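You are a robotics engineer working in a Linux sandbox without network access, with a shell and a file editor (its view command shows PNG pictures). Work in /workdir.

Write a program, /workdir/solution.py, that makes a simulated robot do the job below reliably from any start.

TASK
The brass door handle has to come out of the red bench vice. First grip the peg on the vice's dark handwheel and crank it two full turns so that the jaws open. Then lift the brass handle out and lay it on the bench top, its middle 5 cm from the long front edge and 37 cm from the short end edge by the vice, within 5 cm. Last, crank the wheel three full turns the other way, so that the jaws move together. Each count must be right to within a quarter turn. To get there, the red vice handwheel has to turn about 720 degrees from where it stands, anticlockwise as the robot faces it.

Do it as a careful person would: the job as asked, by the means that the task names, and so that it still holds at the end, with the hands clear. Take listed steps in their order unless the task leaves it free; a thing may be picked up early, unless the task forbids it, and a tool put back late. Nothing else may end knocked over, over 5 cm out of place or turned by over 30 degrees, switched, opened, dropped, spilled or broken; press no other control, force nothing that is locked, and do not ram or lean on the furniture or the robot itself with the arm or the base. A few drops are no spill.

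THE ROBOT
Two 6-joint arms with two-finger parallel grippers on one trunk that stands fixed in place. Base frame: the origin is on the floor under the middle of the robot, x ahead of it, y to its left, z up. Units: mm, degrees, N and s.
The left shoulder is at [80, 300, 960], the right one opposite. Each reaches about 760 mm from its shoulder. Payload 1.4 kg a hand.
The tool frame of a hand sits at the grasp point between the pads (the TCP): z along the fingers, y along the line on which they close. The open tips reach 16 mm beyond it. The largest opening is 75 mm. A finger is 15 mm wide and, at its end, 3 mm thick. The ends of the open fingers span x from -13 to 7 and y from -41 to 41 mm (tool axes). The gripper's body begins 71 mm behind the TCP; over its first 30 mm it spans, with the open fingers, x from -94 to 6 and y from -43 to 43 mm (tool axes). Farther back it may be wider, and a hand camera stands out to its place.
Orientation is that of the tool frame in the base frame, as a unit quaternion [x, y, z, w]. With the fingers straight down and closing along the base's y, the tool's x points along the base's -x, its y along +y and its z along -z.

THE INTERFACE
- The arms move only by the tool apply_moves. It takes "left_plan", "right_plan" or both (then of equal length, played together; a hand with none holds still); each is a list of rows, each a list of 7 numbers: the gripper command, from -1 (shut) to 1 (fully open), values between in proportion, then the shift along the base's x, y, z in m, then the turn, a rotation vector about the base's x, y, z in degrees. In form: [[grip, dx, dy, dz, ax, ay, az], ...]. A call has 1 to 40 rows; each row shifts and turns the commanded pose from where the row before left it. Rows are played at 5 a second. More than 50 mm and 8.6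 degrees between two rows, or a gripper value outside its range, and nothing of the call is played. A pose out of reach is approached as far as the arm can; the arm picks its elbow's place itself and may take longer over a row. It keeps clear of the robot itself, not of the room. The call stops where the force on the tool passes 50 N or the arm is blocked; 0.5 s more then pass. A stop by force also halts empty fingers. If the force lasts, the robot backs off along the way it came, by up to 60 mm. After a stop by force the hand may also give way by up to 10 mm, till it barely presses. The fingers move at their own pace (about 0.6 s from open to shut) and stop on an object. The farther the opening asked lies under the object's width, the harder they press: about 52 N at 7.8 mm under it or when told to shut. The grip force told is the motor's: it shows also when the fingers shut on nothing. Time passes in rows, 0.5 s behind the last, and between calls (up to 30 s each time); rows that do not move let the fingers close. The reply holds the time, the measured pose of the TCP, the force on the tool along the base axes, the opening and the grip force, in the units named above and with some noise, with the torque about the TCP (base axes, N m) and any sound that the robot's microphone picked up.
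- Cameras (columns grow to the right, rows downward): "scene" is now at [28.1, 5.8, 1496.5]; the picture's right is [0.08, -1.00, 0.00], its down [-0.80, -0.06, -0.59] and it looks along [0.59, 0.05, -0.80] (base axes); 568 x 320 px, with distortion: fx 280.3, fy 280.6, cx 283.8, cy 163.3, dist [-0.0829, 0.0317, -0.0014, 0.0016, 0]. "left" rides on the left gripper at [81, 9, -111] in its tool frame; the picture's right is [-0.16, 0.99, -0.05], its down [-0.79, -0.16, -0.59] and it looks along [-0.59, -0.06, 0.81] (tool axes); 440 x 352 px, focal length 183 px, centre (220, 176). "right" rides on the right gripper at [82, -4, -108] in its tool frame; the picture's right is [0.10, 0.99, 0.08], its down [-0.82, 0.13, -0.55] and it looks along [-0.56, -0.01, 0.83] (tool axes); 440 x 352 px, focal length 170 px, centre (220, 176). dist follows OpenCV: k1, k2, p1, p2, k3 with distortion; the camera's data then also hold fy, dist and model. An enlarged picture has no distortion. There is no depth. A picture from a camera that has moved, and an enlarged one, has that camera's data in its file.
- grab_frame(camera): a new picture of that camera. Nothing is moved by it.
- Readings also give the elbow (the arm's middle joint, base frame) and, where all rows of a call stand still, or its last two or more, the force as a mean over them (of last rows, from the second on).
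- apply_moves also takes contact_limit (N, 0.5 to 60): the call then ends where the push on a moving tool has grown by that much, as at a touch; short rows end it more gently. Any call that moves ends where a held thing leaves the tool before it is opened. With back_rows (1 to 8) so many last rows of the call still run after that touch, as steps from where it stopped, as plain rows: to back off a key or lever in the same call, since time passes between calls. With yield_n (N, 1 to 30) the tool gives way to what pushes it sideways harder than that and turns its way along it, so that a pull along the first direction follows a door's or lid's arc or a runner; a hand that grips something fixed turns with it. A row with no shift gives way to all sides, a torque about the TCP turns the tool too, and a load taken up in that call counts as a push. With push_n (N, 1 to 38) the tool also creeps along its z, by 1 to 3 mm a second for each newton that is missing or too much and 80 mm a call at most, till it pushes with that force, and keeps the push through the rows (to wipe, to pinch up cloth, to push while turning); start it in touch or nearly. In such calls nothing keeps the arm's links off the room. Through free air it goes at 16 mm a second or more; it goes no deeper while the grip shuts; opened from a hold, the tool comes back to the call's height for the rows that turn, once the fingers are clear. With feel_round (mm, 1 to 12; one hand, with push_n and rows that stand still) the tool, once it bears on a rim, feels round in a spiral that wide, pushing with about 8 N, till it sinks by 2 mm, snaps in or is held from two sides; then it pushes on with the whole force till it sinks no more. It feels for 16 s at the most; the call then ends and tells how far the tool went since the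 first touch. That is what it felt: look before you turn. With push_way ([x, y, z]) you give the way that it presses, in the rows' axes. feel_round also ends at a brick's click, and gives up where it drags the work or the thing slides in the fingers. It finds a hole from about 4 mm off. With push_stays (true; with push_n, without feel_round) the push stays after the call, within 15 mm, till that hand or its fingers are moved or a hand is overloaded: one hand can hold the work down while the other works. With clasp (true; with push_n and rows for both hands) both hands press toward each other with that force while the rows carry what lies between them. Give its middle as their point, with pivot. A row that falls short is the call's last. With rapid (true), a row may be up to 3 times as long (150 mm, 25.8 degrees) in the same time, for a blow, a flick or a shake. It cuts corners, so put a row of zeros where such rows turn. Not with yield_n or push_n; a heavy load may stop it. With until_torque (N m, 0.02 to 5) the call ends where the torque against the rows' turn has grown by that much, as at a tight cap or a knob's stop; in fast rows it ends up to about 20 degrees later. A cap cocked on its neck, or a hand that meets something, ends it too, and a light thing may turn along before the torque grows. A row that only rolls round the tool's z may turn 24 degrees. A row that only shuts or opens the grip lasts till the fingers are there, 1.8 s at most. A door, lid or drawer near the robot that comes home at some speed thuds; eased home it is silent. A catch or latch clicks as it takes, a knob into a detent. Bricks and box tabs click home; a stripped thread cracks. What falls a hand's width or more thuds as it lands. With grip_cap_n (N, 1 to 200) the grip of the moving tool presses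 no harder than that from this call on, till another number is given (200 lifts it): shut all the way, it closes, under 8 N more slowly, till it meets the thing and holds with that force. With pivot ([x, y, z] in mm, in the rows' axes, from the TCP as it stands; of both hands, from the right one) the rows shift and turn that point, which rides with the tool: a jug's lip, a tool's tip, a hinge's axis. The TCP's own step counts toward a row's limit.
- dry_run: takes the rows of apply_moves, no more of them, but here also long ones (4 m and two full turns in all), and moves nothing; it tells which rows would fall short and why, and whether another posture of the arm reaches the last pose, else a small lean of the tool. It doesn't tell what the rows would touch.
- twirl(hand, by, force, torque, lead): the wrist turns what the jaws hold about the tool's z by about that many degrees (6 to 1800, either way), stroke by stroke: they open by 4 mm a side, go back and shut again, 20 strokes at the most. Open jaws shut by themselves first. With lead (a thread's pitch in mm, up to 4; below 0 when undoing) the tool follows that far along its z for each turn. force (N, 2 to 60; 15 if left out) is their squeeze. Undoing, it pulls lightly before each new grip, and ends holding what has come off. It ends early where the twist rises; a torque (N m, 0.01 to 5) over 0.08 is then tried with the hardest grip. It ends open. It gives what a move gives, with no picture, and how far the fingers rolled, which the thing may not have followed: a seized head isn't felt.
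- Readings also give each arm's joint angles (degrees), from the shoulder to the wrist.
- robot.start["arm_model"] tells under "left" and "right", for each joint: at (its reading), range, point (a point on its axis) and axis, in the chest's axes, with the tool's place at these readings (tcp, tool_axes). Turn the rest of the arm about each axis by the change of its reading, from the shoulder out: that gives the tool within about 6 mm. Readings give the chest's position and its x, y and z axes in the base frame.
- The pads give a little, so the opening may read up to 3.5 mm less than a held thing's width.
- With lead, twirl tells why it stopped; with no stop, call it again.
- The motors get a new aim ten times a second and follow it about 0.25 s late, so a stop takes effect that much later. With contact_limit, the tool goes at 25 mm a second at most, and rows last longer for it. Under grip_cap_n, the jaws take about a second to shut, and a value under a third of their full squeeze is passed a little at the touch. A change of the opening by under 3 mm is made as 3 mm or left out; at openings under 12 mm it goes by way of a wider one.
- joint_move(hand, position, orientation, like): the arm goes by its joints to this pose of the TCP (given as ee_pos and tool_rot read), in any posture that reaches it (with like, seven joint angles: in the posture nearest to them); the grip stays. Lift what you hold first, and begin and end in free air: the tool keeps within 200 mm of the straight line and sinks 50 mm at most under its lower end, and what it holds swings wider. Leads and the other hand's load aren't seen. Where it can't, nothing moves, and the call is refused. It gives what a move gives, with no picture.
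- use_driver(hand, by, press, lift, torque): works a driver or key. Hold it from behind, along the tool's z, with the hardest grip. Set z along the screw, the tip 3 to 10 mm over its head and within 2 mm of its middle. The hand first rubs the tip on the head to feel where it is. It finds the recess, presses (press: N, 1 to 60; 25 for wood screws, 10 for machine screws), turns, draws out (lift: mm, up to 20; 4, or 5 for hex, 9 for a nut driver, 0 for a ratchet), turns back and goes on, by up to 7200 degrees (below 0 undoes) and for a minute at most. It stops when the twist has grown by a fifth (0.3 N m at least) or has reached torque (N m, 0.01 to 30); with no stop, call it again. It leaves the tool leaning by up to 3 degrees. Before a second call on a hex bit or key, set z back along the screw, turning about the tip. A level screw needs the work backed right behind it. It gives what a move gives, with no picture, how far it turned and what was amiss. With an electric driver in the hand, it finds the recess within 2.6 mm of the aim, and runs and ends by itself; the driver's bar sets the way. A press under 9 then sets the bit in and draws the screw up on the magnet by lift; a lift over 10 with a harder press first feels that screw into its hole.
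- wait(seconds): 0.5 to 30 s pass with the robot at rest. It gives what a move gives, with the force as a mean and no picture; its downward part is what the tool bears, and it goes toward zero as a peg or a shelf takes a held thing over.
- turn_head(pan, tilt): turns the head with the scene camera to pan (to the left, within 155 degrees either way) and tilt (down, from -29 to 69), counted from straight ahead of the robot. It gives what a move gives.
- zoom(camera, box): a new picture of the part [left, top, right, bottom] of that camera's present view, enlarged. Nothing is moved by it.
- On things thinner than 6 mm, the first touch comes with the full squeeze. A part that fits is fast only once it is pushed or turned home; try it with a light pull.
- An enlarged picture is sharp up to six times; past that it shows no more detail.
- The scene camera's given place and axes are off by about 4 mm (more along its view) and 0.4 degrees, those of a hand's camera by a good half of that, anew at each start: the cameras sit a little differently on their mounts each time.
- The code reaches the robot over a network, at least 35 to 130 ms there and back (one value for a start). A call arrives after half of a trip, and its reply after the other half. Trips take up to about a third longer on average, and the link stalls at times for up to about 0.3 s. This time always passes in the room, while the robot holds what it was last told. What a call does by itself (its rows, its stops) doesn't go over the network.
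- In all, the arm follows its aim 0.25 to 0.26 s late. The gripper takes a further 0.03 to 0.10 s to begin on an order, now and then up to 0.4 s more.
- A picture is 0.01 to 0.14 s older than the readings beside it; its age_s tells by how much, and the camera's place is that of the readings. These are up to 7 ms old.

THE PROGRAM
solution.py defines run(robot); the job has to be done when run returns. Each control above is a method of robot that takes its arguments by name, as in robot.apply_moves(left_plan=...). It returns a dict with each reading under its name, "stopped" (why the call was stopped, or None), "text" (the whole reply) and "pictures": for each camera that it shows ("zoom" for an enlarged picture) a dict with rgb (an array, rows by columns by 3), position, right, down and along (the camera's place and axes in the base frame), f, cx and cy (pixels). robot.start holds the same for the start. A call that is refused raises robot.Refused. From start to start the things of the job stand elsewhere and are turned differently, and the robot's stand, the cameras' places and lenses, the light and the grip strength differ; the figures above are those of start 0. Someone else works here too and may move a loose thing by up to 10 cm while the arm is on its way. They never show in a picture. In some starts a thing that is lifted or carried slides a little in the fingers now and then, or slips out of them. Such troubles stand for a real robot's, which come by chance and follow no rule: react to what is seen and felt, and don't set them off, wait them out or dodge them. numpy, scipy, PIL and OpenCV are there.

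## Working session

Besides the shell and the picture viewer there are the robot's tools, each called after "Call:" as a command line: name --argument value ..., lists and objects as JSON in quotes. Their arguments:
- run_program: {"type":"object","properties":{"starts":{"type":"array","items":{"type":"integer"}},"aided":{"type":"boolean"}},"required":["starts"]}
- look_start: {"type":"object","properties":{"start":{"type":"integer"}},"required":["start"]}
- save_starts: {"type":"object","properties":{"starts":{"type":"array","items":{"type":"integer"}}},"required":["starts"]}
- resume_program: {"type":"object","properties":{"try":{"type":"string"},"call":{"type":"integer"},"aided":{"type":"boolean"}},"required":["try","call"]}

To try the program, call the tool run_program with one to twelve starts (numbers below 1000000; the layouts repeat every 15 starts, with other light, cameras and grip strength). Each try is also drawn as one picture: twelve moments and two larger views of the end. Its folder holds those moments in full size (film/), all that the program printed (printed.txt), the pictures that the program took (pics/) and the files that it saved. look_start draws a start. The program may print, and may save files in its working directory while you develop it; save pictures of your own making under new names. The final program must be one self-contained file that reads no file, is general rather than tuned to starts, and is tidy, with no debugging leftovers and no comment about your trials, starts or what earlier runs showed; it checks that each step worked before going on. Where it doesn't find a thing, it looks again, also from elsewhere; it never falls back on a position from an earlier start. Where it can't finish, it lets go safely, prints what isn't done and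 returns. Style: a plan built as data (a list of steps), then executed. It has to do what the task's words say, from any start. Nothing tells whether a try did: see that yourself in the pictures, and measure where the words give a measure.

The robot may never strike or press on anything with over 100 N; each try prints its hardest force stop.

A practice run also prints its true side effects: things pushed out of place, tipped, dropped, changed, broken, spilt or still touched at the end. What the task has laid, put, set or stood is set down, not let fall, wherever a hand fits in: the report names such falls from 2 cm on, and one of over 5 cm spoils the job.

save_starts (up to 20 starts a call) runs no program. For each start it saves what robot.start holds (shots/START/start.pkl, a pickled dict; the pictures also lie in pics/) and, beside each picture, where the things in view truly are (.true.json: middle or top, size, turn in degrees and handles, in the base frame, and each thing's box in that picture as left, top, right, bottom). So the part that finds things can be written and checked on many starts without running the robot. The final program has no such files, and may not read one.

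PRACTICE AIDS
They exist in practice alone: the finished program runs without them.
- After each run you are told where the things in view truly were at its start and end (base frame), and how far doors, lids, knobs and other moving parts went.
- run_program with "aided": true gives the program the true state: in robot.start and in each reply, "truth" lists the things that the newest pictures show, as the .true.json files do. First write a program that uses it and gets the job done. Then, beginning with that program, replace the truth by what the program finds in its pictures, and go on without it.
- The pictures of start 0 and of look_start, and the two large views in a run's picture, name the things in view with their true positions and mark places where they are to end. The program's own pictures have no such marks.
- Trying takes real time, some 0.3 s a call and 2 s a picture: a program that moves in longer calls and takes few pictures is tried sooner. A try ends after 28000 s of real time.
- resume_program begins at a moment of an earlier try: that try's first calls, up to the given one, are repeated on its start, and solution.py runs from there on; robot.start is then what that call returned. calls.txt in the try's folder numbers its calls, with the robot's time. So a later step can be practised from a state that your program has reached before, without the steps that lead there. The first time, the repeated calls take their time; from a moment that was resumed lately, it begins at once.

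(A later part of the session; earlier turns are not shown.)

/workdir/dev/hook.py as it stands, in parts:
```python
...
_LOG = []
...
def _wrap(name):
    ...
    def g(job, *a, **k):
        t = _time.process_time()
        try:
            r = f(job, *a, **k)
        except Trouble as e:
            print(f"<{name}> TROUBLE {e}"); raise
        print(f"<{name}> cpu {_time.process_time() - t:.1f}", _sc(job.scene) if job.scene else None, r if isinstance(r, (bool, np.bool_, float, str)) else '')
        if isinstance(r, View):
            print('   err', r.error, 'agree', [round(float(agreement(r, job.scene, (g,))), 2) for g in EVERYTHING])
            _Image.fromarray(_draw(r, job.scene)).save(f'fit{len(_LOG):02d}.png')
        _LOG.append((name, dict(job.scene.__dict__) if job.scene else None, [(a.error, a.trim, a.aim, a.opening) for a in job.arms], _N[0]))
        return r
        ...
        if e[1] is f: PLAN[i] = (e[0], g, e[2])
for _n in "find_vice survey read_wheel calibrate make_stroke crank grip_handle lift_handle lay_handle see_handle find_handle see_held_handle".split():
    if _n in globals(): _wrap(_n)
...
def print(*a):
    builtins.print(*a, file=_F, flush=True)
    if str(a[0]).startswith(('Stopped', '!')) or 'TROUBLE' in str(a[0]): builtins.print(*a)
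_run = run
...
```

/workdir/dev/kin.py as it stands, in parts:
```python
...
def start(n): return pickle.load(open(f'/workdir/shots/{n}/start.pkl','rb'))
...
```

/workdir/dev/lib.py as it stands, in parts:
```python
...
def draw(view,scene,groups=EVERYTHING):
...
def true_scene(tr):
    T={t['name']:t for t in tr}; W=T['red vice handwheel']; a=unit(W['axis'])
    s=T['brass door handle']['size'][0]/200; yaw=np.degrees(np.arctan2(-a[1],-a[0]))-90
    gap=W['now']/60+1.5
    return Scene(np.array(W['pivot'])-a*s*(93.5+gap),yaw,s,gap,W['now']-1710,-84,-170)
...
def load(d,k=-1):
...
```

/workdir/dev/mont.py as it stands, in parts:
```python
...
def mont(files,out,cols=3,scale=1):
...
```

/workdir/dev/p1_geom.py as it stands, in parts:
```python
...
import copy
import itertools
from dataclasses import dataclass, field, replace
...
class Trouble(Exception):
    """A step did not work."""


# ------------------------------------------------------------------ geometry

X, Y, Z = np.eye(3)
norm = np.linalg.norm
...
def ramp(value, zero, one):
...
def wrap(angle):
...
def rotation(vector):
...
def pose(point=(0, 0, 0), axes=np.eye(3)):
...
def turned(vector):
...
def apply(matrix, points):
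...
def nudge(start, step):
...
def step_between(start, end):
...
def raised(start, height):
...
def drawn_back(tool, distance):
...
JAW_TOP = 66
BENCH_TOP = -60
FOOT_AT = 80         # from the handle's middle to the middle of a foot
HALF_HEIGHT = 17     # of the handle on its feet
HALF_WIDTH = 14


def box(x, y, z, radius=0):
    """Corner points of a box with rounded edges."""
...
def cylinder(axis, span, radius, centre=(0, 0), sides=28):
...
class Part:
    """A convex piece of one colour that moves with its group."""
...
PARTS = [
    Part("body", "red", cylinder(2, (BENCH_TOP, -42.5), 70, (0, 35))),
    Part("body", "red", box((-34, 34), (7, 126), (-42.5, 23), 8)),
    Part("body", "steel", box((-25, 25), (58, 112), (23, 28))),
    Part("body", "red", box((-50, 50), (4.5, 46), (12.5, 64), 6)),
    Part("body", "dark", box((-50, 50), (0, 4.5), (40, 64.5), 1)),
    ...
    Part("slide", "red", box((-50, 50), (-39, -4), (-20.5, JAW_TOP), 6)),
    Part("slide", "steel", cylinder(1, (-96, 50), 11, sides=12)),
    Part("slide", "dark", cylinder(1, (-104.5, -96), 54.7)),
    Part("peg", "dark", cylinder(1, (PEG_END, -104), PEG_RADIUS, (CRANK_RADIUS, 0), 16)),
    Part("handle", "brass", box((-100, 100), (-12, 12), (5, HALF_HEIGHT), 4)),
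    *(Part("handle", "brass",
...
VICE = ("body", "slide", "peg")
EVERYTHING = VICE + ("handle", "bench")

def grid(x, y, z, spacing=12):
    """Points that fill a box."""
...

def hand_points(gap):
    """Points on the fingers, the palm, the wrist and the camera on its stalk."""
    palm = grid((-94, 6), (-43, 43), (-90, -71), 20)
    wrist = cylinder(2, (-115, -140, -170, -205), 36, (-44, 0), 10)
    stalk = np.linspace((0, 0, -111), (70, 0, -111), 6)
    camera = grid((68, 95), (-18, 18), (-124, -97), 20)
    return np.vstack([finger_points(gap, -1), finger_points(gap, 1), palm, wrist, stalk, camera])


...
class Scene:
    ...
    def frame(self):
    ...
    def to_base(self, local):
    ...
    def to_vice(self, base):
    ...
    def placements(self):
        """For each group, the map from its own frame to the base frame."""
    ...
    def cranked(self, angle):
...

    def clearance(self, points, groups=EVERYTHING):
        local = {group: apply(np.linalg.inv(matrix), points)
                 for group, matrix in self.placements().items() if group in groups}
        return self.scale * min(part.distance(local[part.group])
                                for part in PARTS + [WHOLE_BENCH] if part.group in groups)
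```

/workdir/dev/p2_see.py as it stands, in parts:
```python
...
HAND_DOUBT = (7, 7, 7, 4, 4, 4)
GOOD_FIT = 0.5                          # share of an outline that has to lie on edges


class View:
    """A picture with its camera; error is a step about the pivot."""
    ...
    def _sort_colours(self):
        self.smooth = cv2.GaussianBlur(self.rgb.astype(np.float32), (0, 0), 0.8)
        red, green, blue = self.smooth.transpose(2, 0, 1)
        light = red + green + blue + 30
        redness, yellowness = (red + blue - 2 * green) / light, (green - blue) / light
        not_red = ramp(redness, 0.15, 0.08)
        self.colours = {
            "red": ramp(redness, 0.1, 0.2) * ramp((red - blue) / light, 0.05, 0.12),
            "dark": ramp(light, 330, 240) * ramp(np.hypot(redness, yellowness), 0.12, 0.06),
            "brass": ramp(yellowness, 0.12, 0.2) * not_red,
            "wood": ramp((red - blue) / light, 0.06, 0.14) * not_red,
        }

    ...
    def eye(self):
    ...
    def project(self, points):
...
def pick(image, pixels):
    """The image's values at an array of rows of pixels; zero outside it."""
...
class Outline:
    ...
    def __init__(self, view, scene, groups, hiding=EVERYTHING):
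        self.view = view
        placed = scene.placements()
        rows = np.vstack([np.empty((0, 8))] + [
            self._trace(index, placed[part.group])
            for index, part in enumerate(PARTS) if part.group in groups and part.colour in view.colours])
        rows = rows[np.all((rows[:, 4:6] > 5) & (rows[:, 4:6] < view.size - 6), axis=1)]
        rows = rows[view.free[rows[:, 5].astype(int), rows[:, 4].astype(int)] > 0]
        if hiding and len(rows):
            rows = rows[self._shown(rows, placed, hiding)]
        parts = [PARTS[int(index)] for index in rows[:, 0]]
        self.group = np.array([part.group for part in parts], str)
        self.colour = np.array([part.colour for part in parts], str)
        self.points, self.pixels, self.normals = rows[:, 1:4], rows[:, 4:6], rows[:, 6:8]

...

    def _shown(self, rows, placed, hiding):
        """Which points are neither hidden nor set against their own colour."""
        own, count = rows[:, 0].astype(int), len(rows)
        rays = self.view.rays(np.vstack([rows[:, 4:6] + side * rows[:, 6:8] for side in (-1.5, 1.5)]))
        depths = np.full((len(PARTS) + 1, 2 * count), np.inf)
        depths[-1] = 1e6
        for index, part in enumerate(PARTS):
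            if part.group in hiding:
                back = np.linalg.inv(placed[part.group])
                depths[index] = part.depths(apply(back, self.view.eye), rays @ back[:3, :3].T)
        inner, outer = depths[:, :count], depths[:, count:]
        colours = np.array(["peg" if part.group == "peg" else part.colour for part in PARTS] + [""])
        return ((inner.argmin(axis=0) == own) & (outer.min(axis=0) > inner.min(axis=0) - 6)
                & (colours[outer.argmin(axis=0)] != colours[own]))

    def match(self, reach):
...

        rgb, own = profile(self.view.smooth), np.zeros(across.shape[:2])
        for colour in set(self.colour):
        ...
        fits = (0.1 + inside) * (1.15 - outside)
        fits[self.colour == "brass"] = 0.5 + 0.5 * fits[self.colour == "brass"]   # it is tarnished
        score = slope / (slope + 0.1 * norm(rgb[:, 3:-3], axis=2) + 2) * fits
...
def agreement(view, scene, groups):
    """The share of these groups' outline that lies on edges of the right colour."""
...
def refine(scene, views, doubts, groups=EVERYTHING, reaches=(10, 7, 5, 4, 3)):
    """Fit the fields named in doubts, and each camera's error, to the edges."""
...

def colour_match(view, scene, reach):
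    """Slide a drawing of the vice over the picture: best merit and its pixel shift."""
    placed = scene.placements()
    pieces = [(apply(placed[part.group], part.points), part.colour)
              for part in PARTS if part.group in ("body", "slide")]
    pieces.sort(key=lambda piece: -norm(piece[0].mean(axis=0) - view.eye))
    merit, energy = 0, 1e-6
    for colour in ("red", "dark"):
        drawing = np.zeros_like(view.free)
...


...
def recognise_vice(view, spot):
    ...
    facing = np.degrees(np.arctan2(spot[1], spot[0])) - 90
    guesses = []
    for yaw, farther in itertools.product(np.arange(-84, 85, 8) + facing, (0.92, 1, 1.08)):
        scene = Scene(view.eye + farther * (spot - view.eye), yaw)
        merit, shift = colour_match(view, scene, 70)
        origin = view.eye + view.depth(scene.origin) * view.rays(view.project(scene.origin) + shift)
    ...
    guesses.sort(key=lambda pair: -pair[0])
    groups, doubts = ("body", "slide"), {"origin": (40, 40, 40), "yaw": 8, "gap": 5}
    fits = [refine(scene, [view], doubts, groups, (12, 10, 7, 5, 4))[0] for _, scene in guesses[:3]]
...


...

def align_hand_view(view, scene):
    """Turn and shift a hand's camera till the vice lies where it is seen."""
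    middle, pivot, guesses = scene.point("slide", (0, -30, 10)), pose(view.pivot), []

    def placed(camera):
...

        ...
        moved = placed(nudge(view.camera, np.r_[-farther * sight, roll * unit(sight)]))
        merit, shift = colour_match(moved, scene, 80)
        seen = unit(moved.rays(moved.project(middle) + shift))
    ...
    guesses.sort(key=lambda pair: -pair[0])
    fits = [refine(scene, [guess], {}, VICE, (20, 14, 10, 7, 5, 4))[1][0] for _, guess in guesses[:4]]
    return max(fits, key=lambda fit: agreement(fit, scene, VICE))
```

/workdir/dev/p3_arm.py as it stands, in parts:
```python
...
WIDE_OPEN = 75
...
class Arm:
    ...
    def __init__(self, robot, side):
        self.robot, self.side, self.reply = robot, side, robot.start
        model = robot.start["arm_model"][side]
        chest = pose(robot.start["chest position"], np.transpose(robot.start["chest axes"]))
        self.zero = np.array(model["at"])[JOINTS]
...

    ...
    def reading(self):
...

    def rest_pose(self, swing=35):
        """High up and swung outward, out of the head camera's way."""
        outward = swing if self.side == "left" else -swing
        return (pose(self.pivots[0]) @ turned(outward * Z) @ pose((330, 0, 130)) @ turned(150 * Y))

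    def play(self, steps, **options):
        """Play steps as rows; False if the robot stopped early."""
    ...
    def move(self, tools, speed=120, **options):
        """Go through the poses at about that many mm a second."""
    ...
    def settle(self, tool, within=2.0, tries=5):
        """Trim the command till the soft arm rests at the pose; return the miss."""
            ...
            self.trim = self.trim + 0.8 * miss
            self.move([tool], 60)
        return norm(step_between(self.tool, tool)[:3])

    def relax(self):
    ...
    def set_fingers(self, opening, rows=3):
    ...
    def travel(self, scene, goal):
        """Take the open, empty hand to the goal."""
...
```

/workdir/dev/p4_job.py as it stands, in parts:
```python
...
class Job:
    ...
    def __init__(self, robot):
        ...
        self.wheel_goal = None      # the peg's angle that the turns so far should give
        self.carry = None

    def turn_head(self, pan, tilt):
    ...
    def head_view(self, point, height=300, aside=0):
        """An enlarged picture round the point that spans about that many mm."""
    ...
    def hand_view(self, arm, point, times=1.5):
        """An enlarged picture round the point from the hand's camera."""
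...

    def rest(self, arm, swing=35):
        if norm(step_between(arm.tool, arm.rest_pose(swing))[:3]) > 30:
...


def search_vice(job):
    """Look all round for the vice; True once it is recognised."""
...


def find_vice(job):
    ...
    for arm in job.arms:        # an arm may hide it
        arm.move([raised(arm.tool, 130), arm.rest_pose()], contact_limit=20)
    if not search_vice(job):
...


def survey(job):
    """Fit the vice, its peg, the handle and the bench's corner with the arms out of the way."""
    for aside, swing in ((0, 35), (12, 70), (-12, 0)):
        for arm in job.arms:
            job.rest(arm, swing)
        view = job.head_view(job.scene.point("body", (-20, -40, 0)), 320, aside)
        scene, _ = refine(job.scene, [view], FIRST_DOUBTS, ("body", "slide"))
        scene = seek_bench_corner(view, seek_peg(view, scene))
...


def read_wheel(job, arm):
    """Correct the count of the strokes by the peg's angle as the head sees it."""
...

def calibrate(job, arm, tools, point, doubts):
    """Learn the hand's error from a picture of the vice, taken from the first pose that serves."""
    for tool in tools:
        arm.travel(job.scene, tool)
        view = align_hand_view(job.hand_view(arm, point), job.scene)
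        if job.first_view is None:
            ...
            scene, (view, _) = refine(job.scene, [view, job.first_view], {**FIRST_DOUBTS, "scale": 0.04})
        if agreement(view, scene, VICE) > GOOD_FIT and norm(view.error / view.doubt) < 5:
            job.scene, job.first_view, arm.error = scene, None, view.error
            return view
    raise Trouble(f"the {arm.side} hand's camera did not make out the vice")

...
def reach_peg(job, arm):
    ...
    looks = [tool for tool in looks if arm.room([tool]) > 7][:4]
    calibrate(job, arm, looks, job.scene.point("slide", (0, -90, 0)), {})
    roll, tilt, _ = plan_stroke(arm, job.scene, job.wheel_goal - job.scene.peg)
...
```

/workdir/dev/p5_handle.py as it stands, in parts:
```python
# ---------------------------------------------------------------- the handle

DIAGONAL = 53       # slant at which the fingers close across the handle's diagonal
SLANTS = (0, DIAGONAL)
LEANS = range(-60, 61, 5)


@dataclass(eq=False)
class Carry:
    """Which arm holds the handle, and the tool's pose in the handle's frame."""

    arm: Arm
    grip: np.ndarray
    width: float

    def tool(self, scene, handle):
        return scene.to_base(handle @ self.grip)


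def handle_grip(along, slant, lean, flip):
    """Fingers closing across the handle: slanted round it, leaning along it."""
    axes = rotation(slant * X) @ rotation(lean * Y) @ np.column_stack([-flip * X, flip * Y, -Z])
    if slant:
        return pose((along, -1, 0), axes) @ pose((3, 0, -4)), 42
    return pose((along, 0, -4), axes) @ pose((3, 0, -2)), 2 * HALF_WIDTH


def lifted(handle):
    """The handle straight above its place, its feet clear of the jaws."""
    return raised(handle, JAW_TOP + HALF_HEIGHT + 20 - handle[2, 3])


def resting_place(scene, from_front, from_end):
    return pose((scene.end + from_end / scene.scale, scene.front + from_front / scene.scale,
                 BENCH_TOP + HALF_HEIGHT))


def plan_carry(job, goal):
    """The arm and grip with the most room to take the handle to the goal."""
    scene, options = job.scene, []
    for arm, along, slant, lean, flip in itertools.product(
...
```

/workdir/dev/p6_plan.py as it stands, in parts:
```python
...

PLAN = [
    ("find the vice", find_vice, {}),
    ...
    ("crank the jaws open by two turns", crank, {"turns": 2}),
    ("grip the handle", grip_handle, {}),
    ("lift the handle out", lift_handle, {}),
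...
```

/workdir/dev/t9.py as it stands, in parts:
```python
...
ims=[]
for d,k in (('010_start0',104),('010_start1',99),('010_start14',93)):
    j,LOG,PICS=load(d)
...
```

View /tmp/a.png

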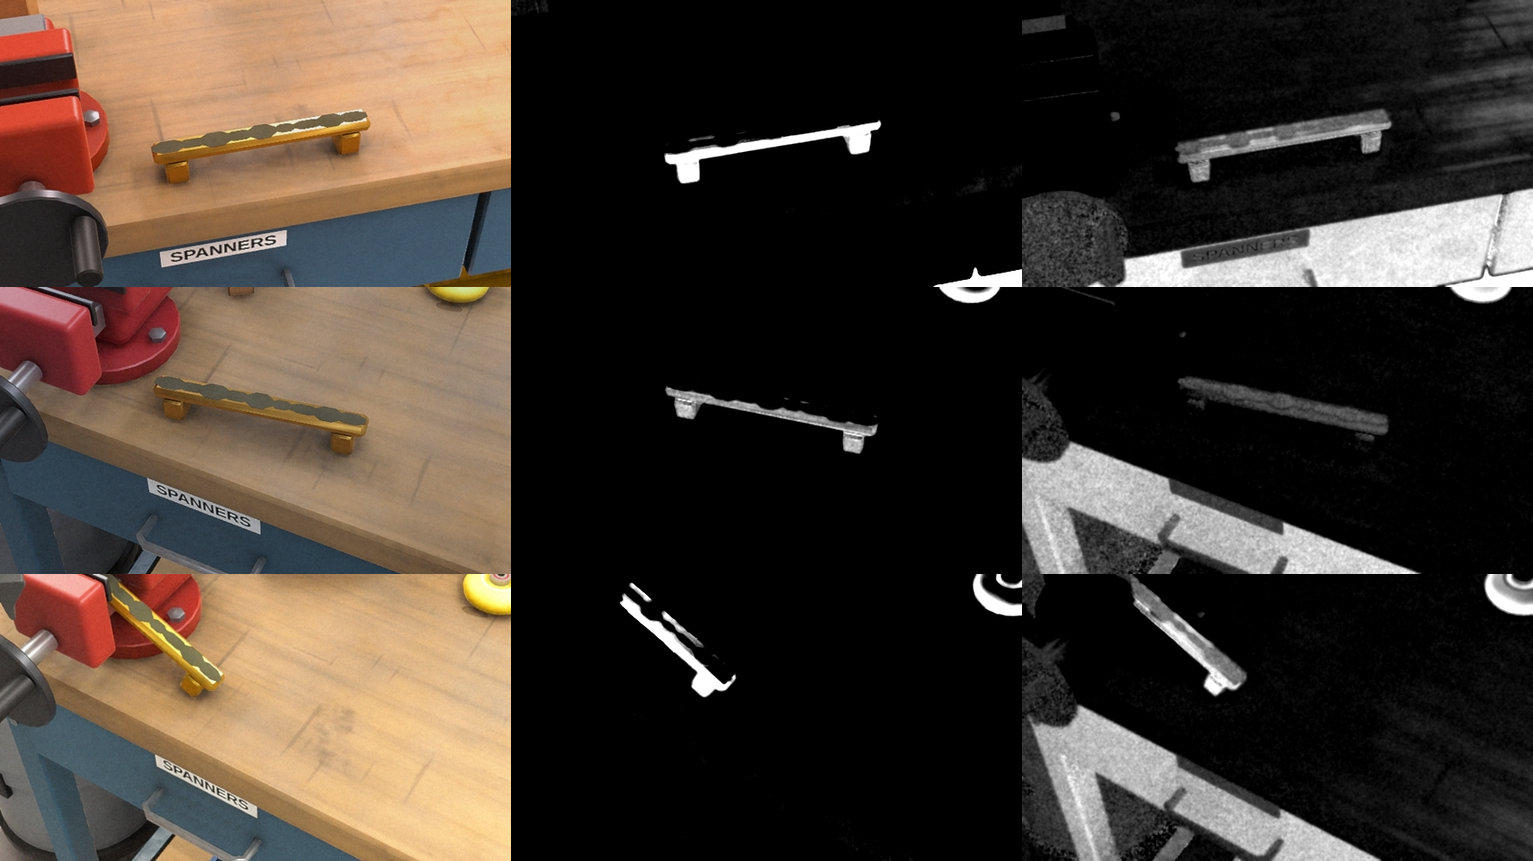

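```bash
cd /workdir/dev; python3 - <<'E'
def sub(f,pairs):
    s=open(f).read()
    for a,b in pairs:
        assert s.count(a)==1,(f,a,s.count(a)); s=s.replace(a,b)
    open(f,'w').write(s)
open('ed.py','w').write('''def sub(f,pairs):
    s=open(f).read()
    for a,b in pairs:
        assert s.count(a)==1,(f,a,s.count(a)); s=s.replace(a,b)
    open(f,'w').write(s)
def between(f,a,b,new):
    s=open(f).read(); i=s.index(a); k=s.index(b,i) if b else len(s); open(f,'w').write(s[:i]+new+s[k:])
''')
from ed import *
sub('p1_geom.py',[
('''    """A step did not work."""
''','''    """A step did not work."""


class Mishap(Trouble):
    """Something went wrong that another attempt may put right."""
'''),
('''    Part("slide", "steel", cylinder(1, (-96, 50), 11, sides=12)),
''','''    Part("slide", "steel", box((-15, 15), (-5, 50), (-15, 15))),
    Part("slide", "steel", cylinder(1, (-96, -38), 11, sides=12)),
'''),
('''    def clearance(self, points''','''    def depths(self, eye, rays, groups):
        """For each part and ray from the eye, where the ray enters the part."""
        depths, placed = np.full((len(PARTS), len(rays)), np.inf), self.placements()
        for index, part in enumerate(PARTS):
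            if part.group in groups:
                back = np.linalg.inv(placed[part.group])
                depths[index] = part.depths(apply(back, eye), rays @ back[:3, :3].T)
        return depths

    def clearance(self, points'''),
('''EVERYTHING = VICE + ("handle", "bench")''','''FIXTURES = VICE + ("bench",)
EVERYTHING = FIXTURES + ("handle",)'''),
('''FOOT_AT = 80 ''','''HALF_LENGTH = 100    # of the handle
FOOT_AT = 80 '''),
('''box((-100, 100), (-12, 12)''','''box((-HALF_LENGTH, HALF_LENGTH), (-12, 12)'''),
('''HALF_WIDTH = 14
''','''HALF_WIDTH = 14
BAR_AT = 11          # height of the bar's axis over the handle's middle
'''),
])
sub('p2_see.py',[
('rows[self._shown(rows, placed, hiding)]','rows[self._shown(rows, scene, hiding)]'),
('def _shown(self, rows, placed, hiding)','def _shown(self, rows, scene, hiding)'),
('''        depths = np.full((len(PARTS) + 1, 2 * count), np.inf)
        depths[-1] = 1e6
        for index, part in enumerate(PARTS):
            if part.group in hiding:
                back = np.linalg.inv(placed[part.group])
                depths[index] = part.depths(apply(back, self.view.eye), rays @ back[:3, :3].T)
''','''        depths = np.vstack([scene.depths(self.view.eye, rays, hiding), np.full(2 * count, FAR)])
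'''),
('''GOOD_FIT = 0.5                          # share of an outline that has to lie on edges
''','''GOOD_FIT = 0.5                          # share of an outline that has to lie on edges
FAR = 1e5
'''),
('''        self.colours = {''','''        wood = ramp((red - blue) / light, 0.06, 0.14) * not_red
        olive = np.log((green + 8) / np.sqrt((red + 8) * (blue + 8)))
        olive -= np.median(np.append(olive[wood > 0.5], 0))
        self.colours = {'''),
('''            "brass": ramp(yellowness, 0.12, 0.2) * not_red,
            "wood": ramp((red - blue) / light, 0.06, 0.14) * not_red,
''','''            "brass": ramp(olive, 0.04, 0.09) * ramp((red - blue) / light, 0.03, 0.07),
            "wood": wood,
'''),
('# it is tarnished','# it has bright glints'),
('''def colour_match(view, scene, reach):
    """Slide a drawing of the vice over the picture: best merit and its pixel shift."""''','''def colour_match(view, scene, groups, reach):
    """Slide a drawing of the groups over the picture: best merit and its pixel shift."""'''),
('for part in PARTS if part.group in ("body", "slide")]','for part in PARTS if part.group in groups]'),
('''    for colour in ("red", "dark"):''','''    for colour in {own for _, own in pieces} & set(view.colours):'''),
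('colour_match(view, scene, 70)','colour_match(view, scene, groups, 70)'),
('''    guesses = []
    for yaw, farther''','''    groups, guesses = ("body", "slide"), []
    for yaw, farther'''),
('''    groups, doubts = ("body", "slide"), {"origin"''','''    doubts = {"origin"'''),
('''def align_hand_view(view, scene):
    """Turn and shift a hand's camera till the vice lies where it is seen."""
    middle, pivot, guesses = scene.point("slide", (0, -30, 10)), pose(view.pivot), []
''','''def align_hand_view(view, scene, groups, middle):
    """Turn and shift a hand's camera till the groups round that point lie where they are seen."""
    pivot, guesses = pose(view.pivot), []
'''),
('colour_match(moved, scene, 80)','colour_match(moved, scene, groups, 80)'),
('{}, VICE, (20, 14','{}, groups, (20, 14'),
('agreement(fit, scene, VICE))','agreement(fit, scene, groups))'),
])
open('p2_see.py','a').write('''class HandleSearch:
    """Rates the ways in which the handle could lie on the vice and the bench.

    A place is x, y and yaw of the handle in the vice frame. Its height and
    pitch follow from what it would rest on; roll tells which face is up.
    """

    CELL = 4                # mm to a cell of the height map, pixels to one of the depth map
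    CORNER = (-300, -200)   # where the height map begins
    STATIONS = np.linspace(-HALF_LENGTH, HALF_LENGTH, 21)

    def __init__(self, view, scene):
        self.view, self.scene = view, scene
        cells = self.CELL * np.mgrid[:150, :240][::-1].reshape(2, -1).T + self.CORNER
        above = scene.point("body", FAR * Z)
        rays = (scene.point("body", np.insert(cells, 2, 0, axis=1)) - above) / FAR
        heights = FAR - scene.depths(above, rays, FIXTURES).min(axis=0)
        self.heights = np.float32(heights.clip(-1000)).reshape(150, 240)
        pixels = np.mgrid[:view.size[1]:self.CELL, :view.size[0]:self.CELL][::-1]
        depths = scene.depths(view.eye, view.rays(pixels.reshape(2, -1).T), VICE).min(axis=0)
        self.depths = np.float32(depths.clip(0, 2000)).reshape(pixels.shape[1:])

    def rest(self, places, roll):
        """The handle's middle and axes at each place."""
        at_foot = abs(abs(self.STATIONS) - FOOT_AT) <= 10
        under = {0: np.where(at_foot, HALF_HEIGHT, -5), 180: HALF_HEIGHT}.get(roll, HALF_WIDTH)
        yaw, pitches, lifts = np.radians(places[:, 2]), np.radians(np.arange(-45, 46, 3)), []
        span = self.STATIONS[:, None] * np.c_[np.cos(yaw), np.sin(yaw)][:, None]
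        middles, span = np.float32(places[:, None, :2] - self.CORNER), np.float32(span)
        for cos, sin in np.float32(np.c_[np.cos(pitches), np.sin(pitches)]):
            ground = pick(self.heights, (middles + cos * span) / self.CELL)
            lifts.append((ground + np.float32(cos * under - sin * self.STATIONS)).max(axis=1))
        angles = np.c_[yaw, -pitches[np.argmin(lifts, axis=0)], np.full(len(yaw), np.radians(roll))]
        return np.c_[places[:, :2], np.min(lifts, axis=0)], Rotation.from_euler("ZYX", angles).as_matrix()

    def merits(self, places, roll):
        """Brass on the handle where it would show, and none beside it."""
        bar = [(0.95 * x, 0, BAR_AT) for x in self.STATIONS]
        feet = list(itertools.product((-FOOT_AT - 4, -FOOT_AT + 4, FOOT_AT - 4, FOOT_AT + 4), (-8, 8), (-10,)))
        beyond = [(x * HALF_LENGTH, 0, BAR_AT) for x in (-1.22, -1.12, 1.12, 1.22)]
        middles, axes = self.rest(places, roll)
        points = self.scene.point("body", middles[:, None] + np.array(bar + feet + beyond) @ axes.swapaxes(1, 2))
        pixels, depths, brass = self.view.project(points), self.view.depth(points), self.view.colours["brass"]
        shown = pick(self.depths, pixels / self.CELL) > depths
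        way = pixels[:, len(bar) - 1] - pixels[:, 0]
        aside = way[:, ::-1] * (-1, 1) / norm(way, axis=1)[:, None] * 22 * self.view.focal / depths[:, :1]
        beside = sum(pick(brass, pixels[:, :len(bar)] + side * aside[:, None]) for side in (-1, 1))
        on, off = np.split(shown * (pick(brass, pixels) - 0.4), [-len(beyond)], axis=1)
        return on.sum(axis=1) - off.sum(axis=1) - 0.6 * beside.sum(axis=1)

    def best(self, reach):
        """For each face up, the best pose within reach of the last one; the likeliest first."""
        found = []
        for roll in (0, 90, 180, 270):
            place = np.r_[self.scene.handle[:2, 3], 0]
            for spans, spacing in (((reach, min(reach, 170), 90), 9), ((12, 12, 10), 2)):
                places = place + grid(*((-span, span) for span in spans), spacing)
                places = places[(places[:, 0] > self.scene.end) & (places[:, 1] > self.scene.front - 30)]
                merits = np.concatenate([self.merits(some, roll) for some in np.array_split(places, 4)])
                place = places[merits.argmax()]
            (middle,), (axes,) = self.rest(place[None], roll)
            found.append((merits.max(), pose(middle, axes)))
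        return sorted(found, key=lambda pair: -pair[0])


def seek_handle(view, scene, reach):
    """The scene with the handle where the view shows it, or None."""
    fits = []
    for merit, handle in HandleSearch(view, scene).best(reach):
        fit, (seen,) = refine(replace(scene, handle=handle), [view],
                              {"handle": (6, 6, 0.7, 3, 2, 3)}, reaches=(6, 5, 4, 3))
        share = agreement(seen, fit, ("handle",))
        if merit > 3 and share > 0.7 * GOOD_FIT:
            fits.append((share + merit / 10, fit))
    return max(fits, key=lambda pair: pair[0], default=(0, None))[1]


''')
sub('p3_arm.py',[
('''            self.move([tool], 60)
''','''            if not self.move([tool], 60):
                break
'''),
('def rest_pose(self, swing=35)','def rest_pose(self, swing)'),
('''        outward = swing if self.side == "left" else -swing
        return (pose(self.pivots[0]) @ turned(outward * Z) @ pose((330, 0, 130)) @ turned(150 * Y))
''','''        return pose(self.pivots[0]) @ turned(self.outward * swing * Z) @ pose((330, 0, 130)) @ turned(150 * Y)
'''),
('''        model = robot.start["arm_model"][side]
''','''        self.outward = 1 if side == "left" else -1
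        model = robot.start["arm_model"][side]
'''),
])
between('p4_job.py','    def rest(self','def search_vice','''    def rest_hands(self, farther=0):
        """Take both hands up and aside, out of the line of sight to the vice."""
        bearing = np.degrees(np.arctan2(self.scene.origin[1], self.scene.origin[0]))
        for arm in self.arms:
            place = arm.rest_pose(max(35, arm.outward * bearing + 30) + farther)
            if norm(step_between(arm.tool, place)[:3]) > 30:
                arm.travel(self.scene, place)

    def looks(self, point, height):
        """Views of the point from the head, each with the head and the hands placed differently."""
        for aside, farther in ((0, 0), (14, 15), (-14, 30)):
            self.rest_hands(farther)
            yield self.head_view(point, height, aside)


''')
sub('p4_job.py',[
('arm.rest_pose()]','arm.rest_pose(35)]'),
('''    for aside, swing in ((0, 35), (12, 70), (-12, 0)):
        for arm in job.arms:
            job.rest(arm, swing)
        view = job.head_view(job.scene.point("body", (-20, -40, 0)), 320, aside)
''','''    for view in job.looks(job.scene.point("body", (-20, -40, 0)), 320):
'''),
('''    for aside, swing in ((0, 35), (12, 70), (-12, 0)):
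        job.rest(arm, swing)
        view = job.head_view(expected.point("body", (0, -50, 0)), 260, aside)
''','''    for view in job.looks(expected.point("body", (0, -50, 0)), 260):
'''),
('def read_wheel(job, arm)','def read_wheel(job)'),
('        read_wheel(job, arm)','        read_wheel(job)'),
('''        self.carry = None
''','''        self.carry = None           # how the handle is held
        self.laid = False           # whether the handle was set down, and not let fall
'''),
('''def calibrate(job, arm, tools, point, doubts):
    """Learn the hand's error from a picture of the vice, taken from the first pose that serves."""''','''def calibrate(job, arm, tools, groups, point, doubts):
    """Learn the hand's error from a picture of the groups, taken from the first pose that serves."""'''),
('align_hand_view(job.hand_view(arm, point), job.scene)','align_hand_view(job.hand_view(arm, point), job.scene, groups, point)'),
('agreement(view, scene, VICE) > GOOD_FIT and','agreement(view, scene, groups) > GOOD_FIT and'),
('''raise Trouble(f"the {arm.side} hand's camera did not make out the vice")''','''raise Mishap(f"the {arm.side} hand's camera did not make out what it was to grip")'''),
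('calibrate(job, arm, looks, job.scene','calibrate(job, arm, looks, VICE, job.scene'),
])
open('p5_handle.py','w').write('''# ---------------------------------------------------------------- the handle
# In the vice the handle lies under the jaws' pads and only its ends stick out.
# It is taken by a foot, moved to the middle of the gap and lifted between the pads.

FOOT_SECTION = np.array([(y * side, z) for y, z in ((HALF_WIDTH, -HALF_HEIGHT), (12, HALF_HEIGHT))
                         for side in (-1, 1)])
BAR_SECTION = np.array(list(itertools.product((-12, 12), (5, HALF_HEIGHT))))
FOOT_SLANTS = (0, 46, 53, 90, 127, 134, 180, 226, 233, 270, 307, 314)   # across faces or diagonals
SPARE = 18          # how much wider than the handle the fingers open
CARRY_HEIGHT = JAW_TOP + HALF_HEIGHT + 22


@dataclass(eq=False)
class Carry:
    """One way to take the handle to its place. Poses of the handle are in the vice frame."""

    along: float        # where on the handle the fingers are
    grip: np.ndarray    # the tool's pose in the handle's frame
    width: float
    merit: float
    arm: Arm = None
    landing: np.ndarray = None

    def tool(self, scene, handle):
        return scene.to_base(handle @ self.grip)

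    def tipped(self, handle, dip, roll=0):
        """The handle turned about the grip: its far end dipped, and rolled along its length."""
        pivot = apply(handle, self.along * X)
        return pose(pivot) @ turned((roll, -np.sign(self.along) * dip, 0)) @ pose(-pivot) @ handle


def handle_grips(handle):
    """Grips from above that close across the handle: slanted round it and leaning along it."""
    holds = [(along, FOOT_SECTION, slant, 12, 0) for along in (-FOOT_AT, FOOT_AT) for slant in FOOT_SLANTS]
    holds += [(0, BAR_SECTION, slant, depth, 12 + depth - abs(wrap(4 * slant)) / 10)
              for slant in range(0, 360, 15) for depth in (12, 4)]
    for (along, section, slant, depth, merit), lean, flip in itertools.product(
            holds, range(-60, 61, 5), (-1, 1)):
        axes = rotation(slant * X) @ rotation(lean * Y) @ np.column_stack([-flip * X, flip * Y, -Z])
        if handle[2, :3] @ axes[:, 2] < -0.3 and (along or lean % 15 == 0):
            grip = pose((along, *section.mean(axis=0)), axes) @ pose((3, 0, depth - 16))
            yield Carry(along, grip, np.ptp(section @ axes[1:, 1]), merit - abs(lean) / 10)


def levelled(handle, point, yaw=0):
    """The handle level at that point, with the same face up."""
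    roll = Rotation.from_matrix(handle[:3, :3]).as_euler("ZYX", degrees=True)[2]
    return pose(point) @ turned(yaw * Z) @ turned(90 * round(roll / 90) * X)


def at_carry_height(handle):
    return raised(handle, CARRY_HEIGHT - handle[2, 3])


def between_jaws(scene):
    x, y, z = apply(scene.handle, np.outer(HandleSearch.STATIONS, X)).T
    return np.any((abs(x) < 55) & (-scene.gap - 5 < y) & (y < 5) & (z < JAW_TOP))


def way_up(scene, carry, bias=0):
    """The handle's poses as it is lifted. The gripped end enters between the pads first."""
    x, y, z = scene.handle[:3, 3]
    if not between_jaws(scene):
        return [raised(scene.handle, 30), raised(scene.handle, max(CARRY_HEIGHT - z, 40))]
    yaw = np.degrees(np.arctan2(scene.handle[1, 0], scene.handle[0, 0]))
    centred = nudge(scene.handle, np.r_[0, bias - scene.gap / 2 - y, 0, 0, 0, -yaw])
    way = [carry.tipped(raised(centred, up), dip) for up, dip in ((10, 6), (28, 10), (48, 10))]
    return way + [at_carry_height(levelled(centred, centred[:3, 3]))]


def landings(scene, carry, goal):
    """Poses in which to set the handle down, tipped a little to keep the hand off the bench."""
    for yaw in (0, -20, 20):
        handle = levelled(scene.handle, goal, yaw)
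        _, forward, up = (handle @ carry.grip)[:3, 2]
        yield carry.tipped(raised(handle, 5), 2, -np.degrees(np.arctan2(forward, -up)) / 4.5), abs(yaw)


def plan_carry(job, goal):
    """The arm, grip and landing with the most room to take the handle to the goal."""
    scene, options = job.scene, []
    for carry in handle_grips(scene.handle):
        hand, tool = hand_points(round(carry.width + SPARE)), carry.tool(scene, scene.handle)
        shut = hand_points(round(carry.width))
        clear = min(scene.clearance(apply(tool, hand), VICE),
                    scene.clearance(apply(tool, hand), ("bench",)) + 10)
        if clear < 4:
            continue
        tools = [drawn_back(tool, 70), tool] + [carry.tool(scene, h) for h in way_up(scene, carry)]
        clear = min(clear, *(scene.clearance(apply(t, shut), VICE) for t in (drawn_back(tool, 30), *tools[:4])))
        for landing, askew in landings(scene, carry, goal):
            last = carry.tool(scene, landing)
            least = min(clear, scene.clearance(apply(last, hand), VICE),
                        scene.clearance(apply(last, shut[shut[:, 2] < -30]), ("bench",)) + 6)
            if least > 4:
                stops = tools + [carry.tool(scene, at_carry_height(landing)), last]
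                merit = carry.merit + 2 * min(least, 17) - askew
                options += [(replace(carry, merit=merit, arm=arm, landing=landing), stops) for arm in job.arms]
    best, best_merit = None, -np.inf
    for carry, stops in sorted(options, key=lambda option: -option[0].merit):
        if carry.merit + 20 <= best_merit:
            break
        room = min(carry.arm.room(stops), 20)
        if room > 4 and carry.merit + room > best_merit:
            best, best_merit = carry, carry.merit + room
    if best is None:
        raise Trouble("no arm can take the handle to its place")
    return best


def find_handle(job):
    """Seek the handle where it was last, then all round."""
    for reach, height in ((18, 260), (270, 440)):
        for view in job.looks(job.scene.point("handle"), height):
            _, (view,) = refine(job.scene, [view], {}, FIXTURES)
            scene = seek_handle(view, job.scene, reach)
            if scene is not None:
                job.scene = scene
                return view
    raise Trouble("the handle is not in sight")


def grip_handle(job, carry):
    arm, tool = carry.arm, carry.tool(job.scene, job.scene.handle)
    point = job.scene.point("handle", 0.5 * carry.along * X)
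    by_vice = norm(tool[:3, 3] - job.scene.origin) < 130
    calibrate(job, arm, [drawn_back(tool, 70), drawn_back(tool, 100)], ("handle",) + VICE * by_vice,
              point, {"handle": (4, 3, 1, 3, 2, 2)})
    tool = carry.tool(job.scene, job.scene.handle)
    arm.opening = carry.width + SPARE
    for short in (40, 0):
        arm.move([drawn_back(tool, short)], 50)
        if arm.settle(drawn_back(tool, short), 2.5, 3) > 9:
            raise Mishap("the hand did not get to the handle")
    arm.set_fingers(0, 4)
    if arm.gap < 8 or abs(arm.gap - carry.width * job.scene.scale) > (5 if carry.along else 16):
        raise Mishap("the fingers did not get a good hold of the handle")
    job.carry = carry


def carry_to(job, handle, speed=50, within=3, tries=3):
    """Bring the held handle to that pose; return how far it stays off."""
    carry, arm = job.carry, job.carry.arm
    tool = carry.tool(job.scene, handle)
    miss = arm.settle(tool, within, tries * arm.move([tool], speed))
    if arm.gap < 8:
        job.carry = None
        job.scene = replace(job.scene, handle=job.scene.to_vice(arm.tool) @ np.linalg.inv(carry.grip))
        raise Mishap("the handle slipped out of the fingers")
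    return miss


def lift_handle(job):
    """Lift the handle clear; if it catches under a pad, lower it and try a little to the side."""
    arm = job.carry.arm
    for bias in (0, 5, -5):
        first, *others = way_up(job.scene, job.carry, bias)
        carry_to(job, first, 40, 2.5, 7)
        trim = arm.trim
        for handle in others:
            if carry_to(job, handle) > 8 and arm.reply[f"{arm.side}_force"][2] < -9:
                arm.trim = trim
                break
        else:
            return
    raise Mishap("the handle catches in the vice")


def lay_handle(job):
    landing = job.carry.landing
    carry_to(job, at_carry_height(landing), 90, 8, 2)
    if carry_to(job, raised(landing, 20), 70, 4, 2) > 60:
        raise Mishap("something is in the handle's way")
    job.carry.arm.relax()
    carry_to(job, landing, 35, tries=0)
    let_go(job)


def let_go(job):
    """Lower what is held till it rests, open the fingers and draw the hands back."""
    if job.carry:
        carry, arm = job.carry, job.carry.arm
        for _ in range(20):     # the soft arm hangs below its command till the load is taken off
            if arm.reading[2, 3] - arm.aim[2, 3] > 8:
                break
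            arm.play([np.r_[-5 * Z, 0, 0, 0]] * 2)
        job.scene = replace(job.scene, handle=job.scene.to_vice(arm.tool) @ np.linalg.inv(carry.grip))
        job.carry = None
    for arm in job.arms:
        if arm.opening < WIDE_OPEN - 2:
            arm.relax()
            arm.set_fingers(max(arm.opening, arm.gap + 12))
            arm.move([drawn_back(arm.tool, 25), raised(drawn_back(arm.tool, 60), 15)], 40)


def move_handle(job, from_front, from_end):
    """Lay the handle on the bench, its middle that far from the two edges, unless it lies there."""
    scene = job.scene
    goal = np.array([scene.end + from_end / scene.scale, scene.front + from_front / scene.scale,
                     BENCH_TOP + HALF_HEIGHT])
    for attempts_left in range(6, -1, -1):
        find_handle(job)
        off = norm(job.scene.handle[:3, 3] - goal)
        if job.laid and off < 30:
            return
        if not attempts_left:
            raise Trouble(f"the handle is {off:.0f} mm from its place")
        try:
            job.laid = False
            grip_handle(job, plan_carry(job, goal))
            lift_handle(job)
            lay_handle(job)
            job.laid = True
        except Mishap as mishap:
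            print(f"Trying again: {mishap}")
            let_go(job)


''')
between('p6_plan.py','    ("grip the handle"',']\n\n\ndef run','''    ("lay the handle on the bench", move_handle, HANDLE_PLACE),
    ("crank the jaws together by three turns", crank, {"turns": -3}),
    ("see that the handle still lies in its place", move_handle, HANDLE_PLACE),
''')
sub('p6_plan.py',[('PLAN = [','HANDLE_PLACE = {"from_front": 50, "from_end": 370}\nPLAN = [')])
sub('p1_geom.py',[('def hand_points','@functools.lru_cache(None)\ndef hand_points'),('import itertools','import functools\nimport itertools')])
sub('hook.py',[("('Stopped', '!')","('Stopped', '!', 'Trying')"),
("        _LOG.append(","        if isinstance(r, Carry): print('   carry', r.arm.side, r.along, round(r.width), round(r.merit), r.grip[:3, 2] * 100, r.grip[:3, 0] * 100)\n        _LOG.append("),
("see_held_handle","plan_carry let_go")])
E
cat > t10.py <<'E'
from lib import *
ims=[]
for d,ks in (('010_start0',(36,104)),('010_start1',(34,99)),('010_start14',(45,93,82))):
    j,LOG,PICS=load(d); S=true_scene(j.robot.start['truth']).cranked(720)
    for k in ks:
        v,tr=[(View(p['zoom']),tr) for n,p,tr,_ in PICS if n==k][0]; t=time.time()
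        S=replace(S,handle=pose((100,-20,100)))
        _,(v,)=refine(S,[v],{},FIXTURES)
        print([(round(float(m),1),h[:3,3].round()) for m,h in HandleSearch(v,S).best(270)],round(time.time()-t,1))
        s=seek_handle(v,S,270); H=[x for x in tr if x['name']=='brass door handle']
        if s: print('  ',s.point('handle')-H[0]['centre'] if H else None,step_between(np.eye(4),s.handle),round(agreement(v,s,('handle',)),2))
        ims+=[draw(v,s or S)]
ims.append(np.uint8(np.dstack([v.colours['brass']*255]*3)))
mont(ims,'/tmp/a.png',4,.8)
E
python3 t10.py
```

```text
[(10.7, array([ -3., -39.,  10.])), (10.0, array([ 70., -30.,  14.])), (5.4, array([-61.,  69., -32.])), (4.8, array([-27., -18.,  11.]))] 2.2
   [-0.8 -0.6  0.2] [ -0.1 -33.5  10.2  -1.7   0.7   1. ] 0.76
[(18.2, array([205., -39., -46.])), (18.2, array([206., -41., -43.])), (14.5, array([213., -18., -46.])), (14.3, array([217., -21., -43.]))] 2.2
   [-9.3 -2.  -0. ] [204.4 -39.4 -43.    0.4  -1.1   5.2] 0.53
[(10.1, array([-93., -26.,  15.])), (7.5, array([  4., -37.,  10.])), (4.3, array([  8., -19.,  28.])), (1.6, array([-84.,  58., -46.]))] 2.2
   [-1.6  0.9  0. ] [  0.9 -33.   10.    0.2   0.1   0.6] 0.82
[(18.4, array([196., -21., -43.])), (17.2, array([198., -17., -46.])), (15.1, array([198.,  -5., -43.])), (8.6, array([146.,  -5., -46.]))] 2.2
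   [-1.7 -2.1 -3. ] [193.2 -11.5 -46.  -89.5  -7.    8.6] 0.75
[(8.3, array([  8., -32.,  10.])), (5.5, array([ 10., -39.,  30.])), (5.2, array([ 12., -23.,  25.])), (4.1, array([ 15., -26.,  34.]))] 2.1
   [ 0.2 -1.9  0. ] [  2.1 -31.7  10.    1.3  -1.5  -2. ] 0.79
[(11.6, array([ 50., -25.,  -8.])), (11.2, array([ 56., -21.,   5.])), (11.1, array([ 68., -30.,  21.])), (10.2, array([ 79., -50.,  40.]))] 2.2
   [ 0.9  0.  -2.8] [ 49.9 -16.1  -7.8   0.   24.5  -2. ] 0.86
[(9.0, array([-11., -30.,  41.])), (8.7, array([ 35., -39.,  53.])), (8.7, array([ 95., 149.,  -4.])), (8.5, array([ 97., 148.,  -7.]))] 2.2
   [163.4 -50.5  -1.5] [ 97.1 147.4  -6.5  76.   51.3  18.6] 0.49
```

View /tmp/a.png

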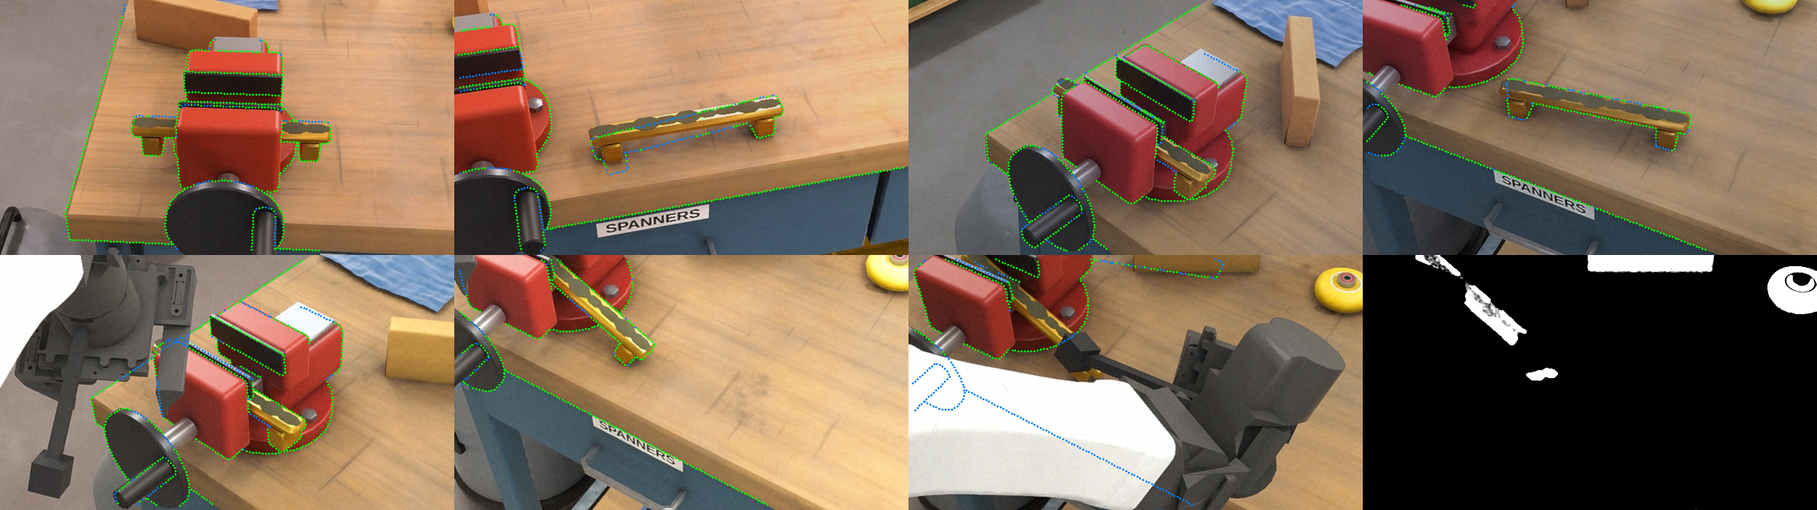

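```bash
cd /workdir/dev; python3 - <<'E'
from ed import *
sub('p2_see.py',[
('''        self.colours = {''','''        brass = ramp(olive, 0.04, 0.09) * ramp((red - blue) / light, 0.03, 0.07)
        self.colours = {'''),
('''            "brass": ramp(olive, 0.04, 0.09) * ramp((red - blue) / light, 0.03, 0.07),
''','''            "brass": brass,
            "tarnish": brass * ramp(olive, 0.22, 0.16),
'''),
('''        self.depths = np.float32(depths.clip(0, 2000)).reshape(pixels.shape[1:])
''','''        self.depths = np.float32(depths.clip(0, 2000)).reshape(pixels.shape[1:])
        self.pixels_per_mm = view.focal / view.depth(scene.point("handle"))
        self.brass = cv2.GaussianBlur(view.colours["brass"], (0, 0), 5 * self.pixels_per_mm)
'''),
])
between('p2_see.py','    def merits(self','    def best(self','''    def merits(self, places, roll):
        """Brass where the handle would show, none beside it, and tarnish if its top shows."""
        middles, axes = self.rest(places, roll)

        def seen(image, xs, y, z):
            local = np.array(list(itertools.product(xs, y, z)))
            points = self.scene.point("body", middles[:, None] + local @ axes.swapaxes(1, 2))
            pixels = self.view.project(points)
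            shown = pick(self.depths, pixels / self.CELL) > self.view.depth(points)
            return (shown * (pick(image, pixels) - 0.35)).sum(axis=1), pixels

        bar, pixels = seen(self.brass, 0.95 * self.STATIONS, [0], [BAR_AT])
        feet, _ = seen(self.brass, (-FOOT_AT, FOOT_AT), (-9, 0, 9), [-11])
        beyond, _ = seen(self.brass, HALF_LENGTH * np.r_[-1.25, -1.1, 1.1, 1.25], (-3, 3), [BAR_AT])
        tarnish, _ = seen(self.view.colours["tarnish"], 0.9 * self.STATIONS[::2], [0], [HALF_HEIGHT])
        eye = self.scene.to_vice(self.view.camera)[:3, 3]
        top_shows = np.clip(((eye - middles) * axes[:, :, 2]).sum(axis=1) / 300, -1, 1)
        way = pixels[:, -1:] - pixels[:, :1]
        aside = 23 * self.pixels_per_mm * way[..., ::-1] * (-1, 1) / norm(way, axis=2, keepdims=True)
        beside = sum(pick(self.brass, (pixels + side * aside).clip(0, self.view.size - 1)) for side in (-1, 1))
        return bar + feet + 0.4 * top_shows * tarnish - 0.7 * beyond - 0.7 * beside.sum(axis=1)

''')
E
python3 t10.py
```

```text
[(7.6, array([  1., -39.,  10.])), (5.3, array([ 63., -35.,  17.])), (4.2, array([-55.,  83., -30.])), (3.4, array([-27.,  -1.,  14.]))] 2.4
   [-0.7 -0.5  0.2] [ -0.2 -33.5  10.2  -1.6   0.3   0.4] 0.73
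[(12.4, array([206., -37., -43.])), (11.2, array([203., -39., -46.])), (9.3, array([212., -19., -43.])), (8.8, array([208., -14., -46.]))] 2.4
   [-1.7 -1.5  0.1] [204.4 -31.8 -42.9  -4.9  -0.4   0.2] 0.86
[(4.9, array([  1., -35.,  10.])), (2.0, array([-81.,  63., -46.])), (1.9, array([-62.,  79., -39.])), (1.8, array([-62.,  83., -42.]))] 2.4
   [-1.2  0.8  0. ] [  0.7 -32.6  10.    0.    0.2   0.4] 0.82
[(12.2, array([196., -19., -43.])), (9.9, array([194., -15., -46.])), (8.6, array([192.,   4., -46.])), (7.4, array([196.,  -3., -43.]))] 2.4
   [-2.7 -1.5  0.1] [193.5 -12.6 -42.9  -3.    1.1  10.5] 0.74
[(6.4, array([  1., -37.,  10.])), (4.3, array([  3., -30.,  31.])), (2.5, array([  1., -30.,  29.])), (2.0, array([181., -37., -46.]))] 2.4
   [-0.8 -0.8 -0. ] [  1.  -32.7  10.    1.2  -0.4  -0.2] 0.79
[(10.4, array([ 52., -19.,  -7.])), (9.3, array([ 58., -12.,   3.])), (7.4, array([ 59., -28.,   0.])), (6.8, array([ 71., -32.,  25.]))] 2.6
   [ 0.  -1.8 -1.8] [ 51.7 -16.9  -6.8   1.5  21.3  -4.6] 0.78
[(4.5, array([ 66., -19.,   1.])), (4.5, array([ 59., -23.,  -2.])), (3.6, array([ 63., -26.,   0.])), (2.6, array([12., -9., 25.]))] 2.5
   [-10.2 -11.6   5.3] [ 61.7 -26.9   0.3 -88.6  21.8  19. ] 0.59
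```

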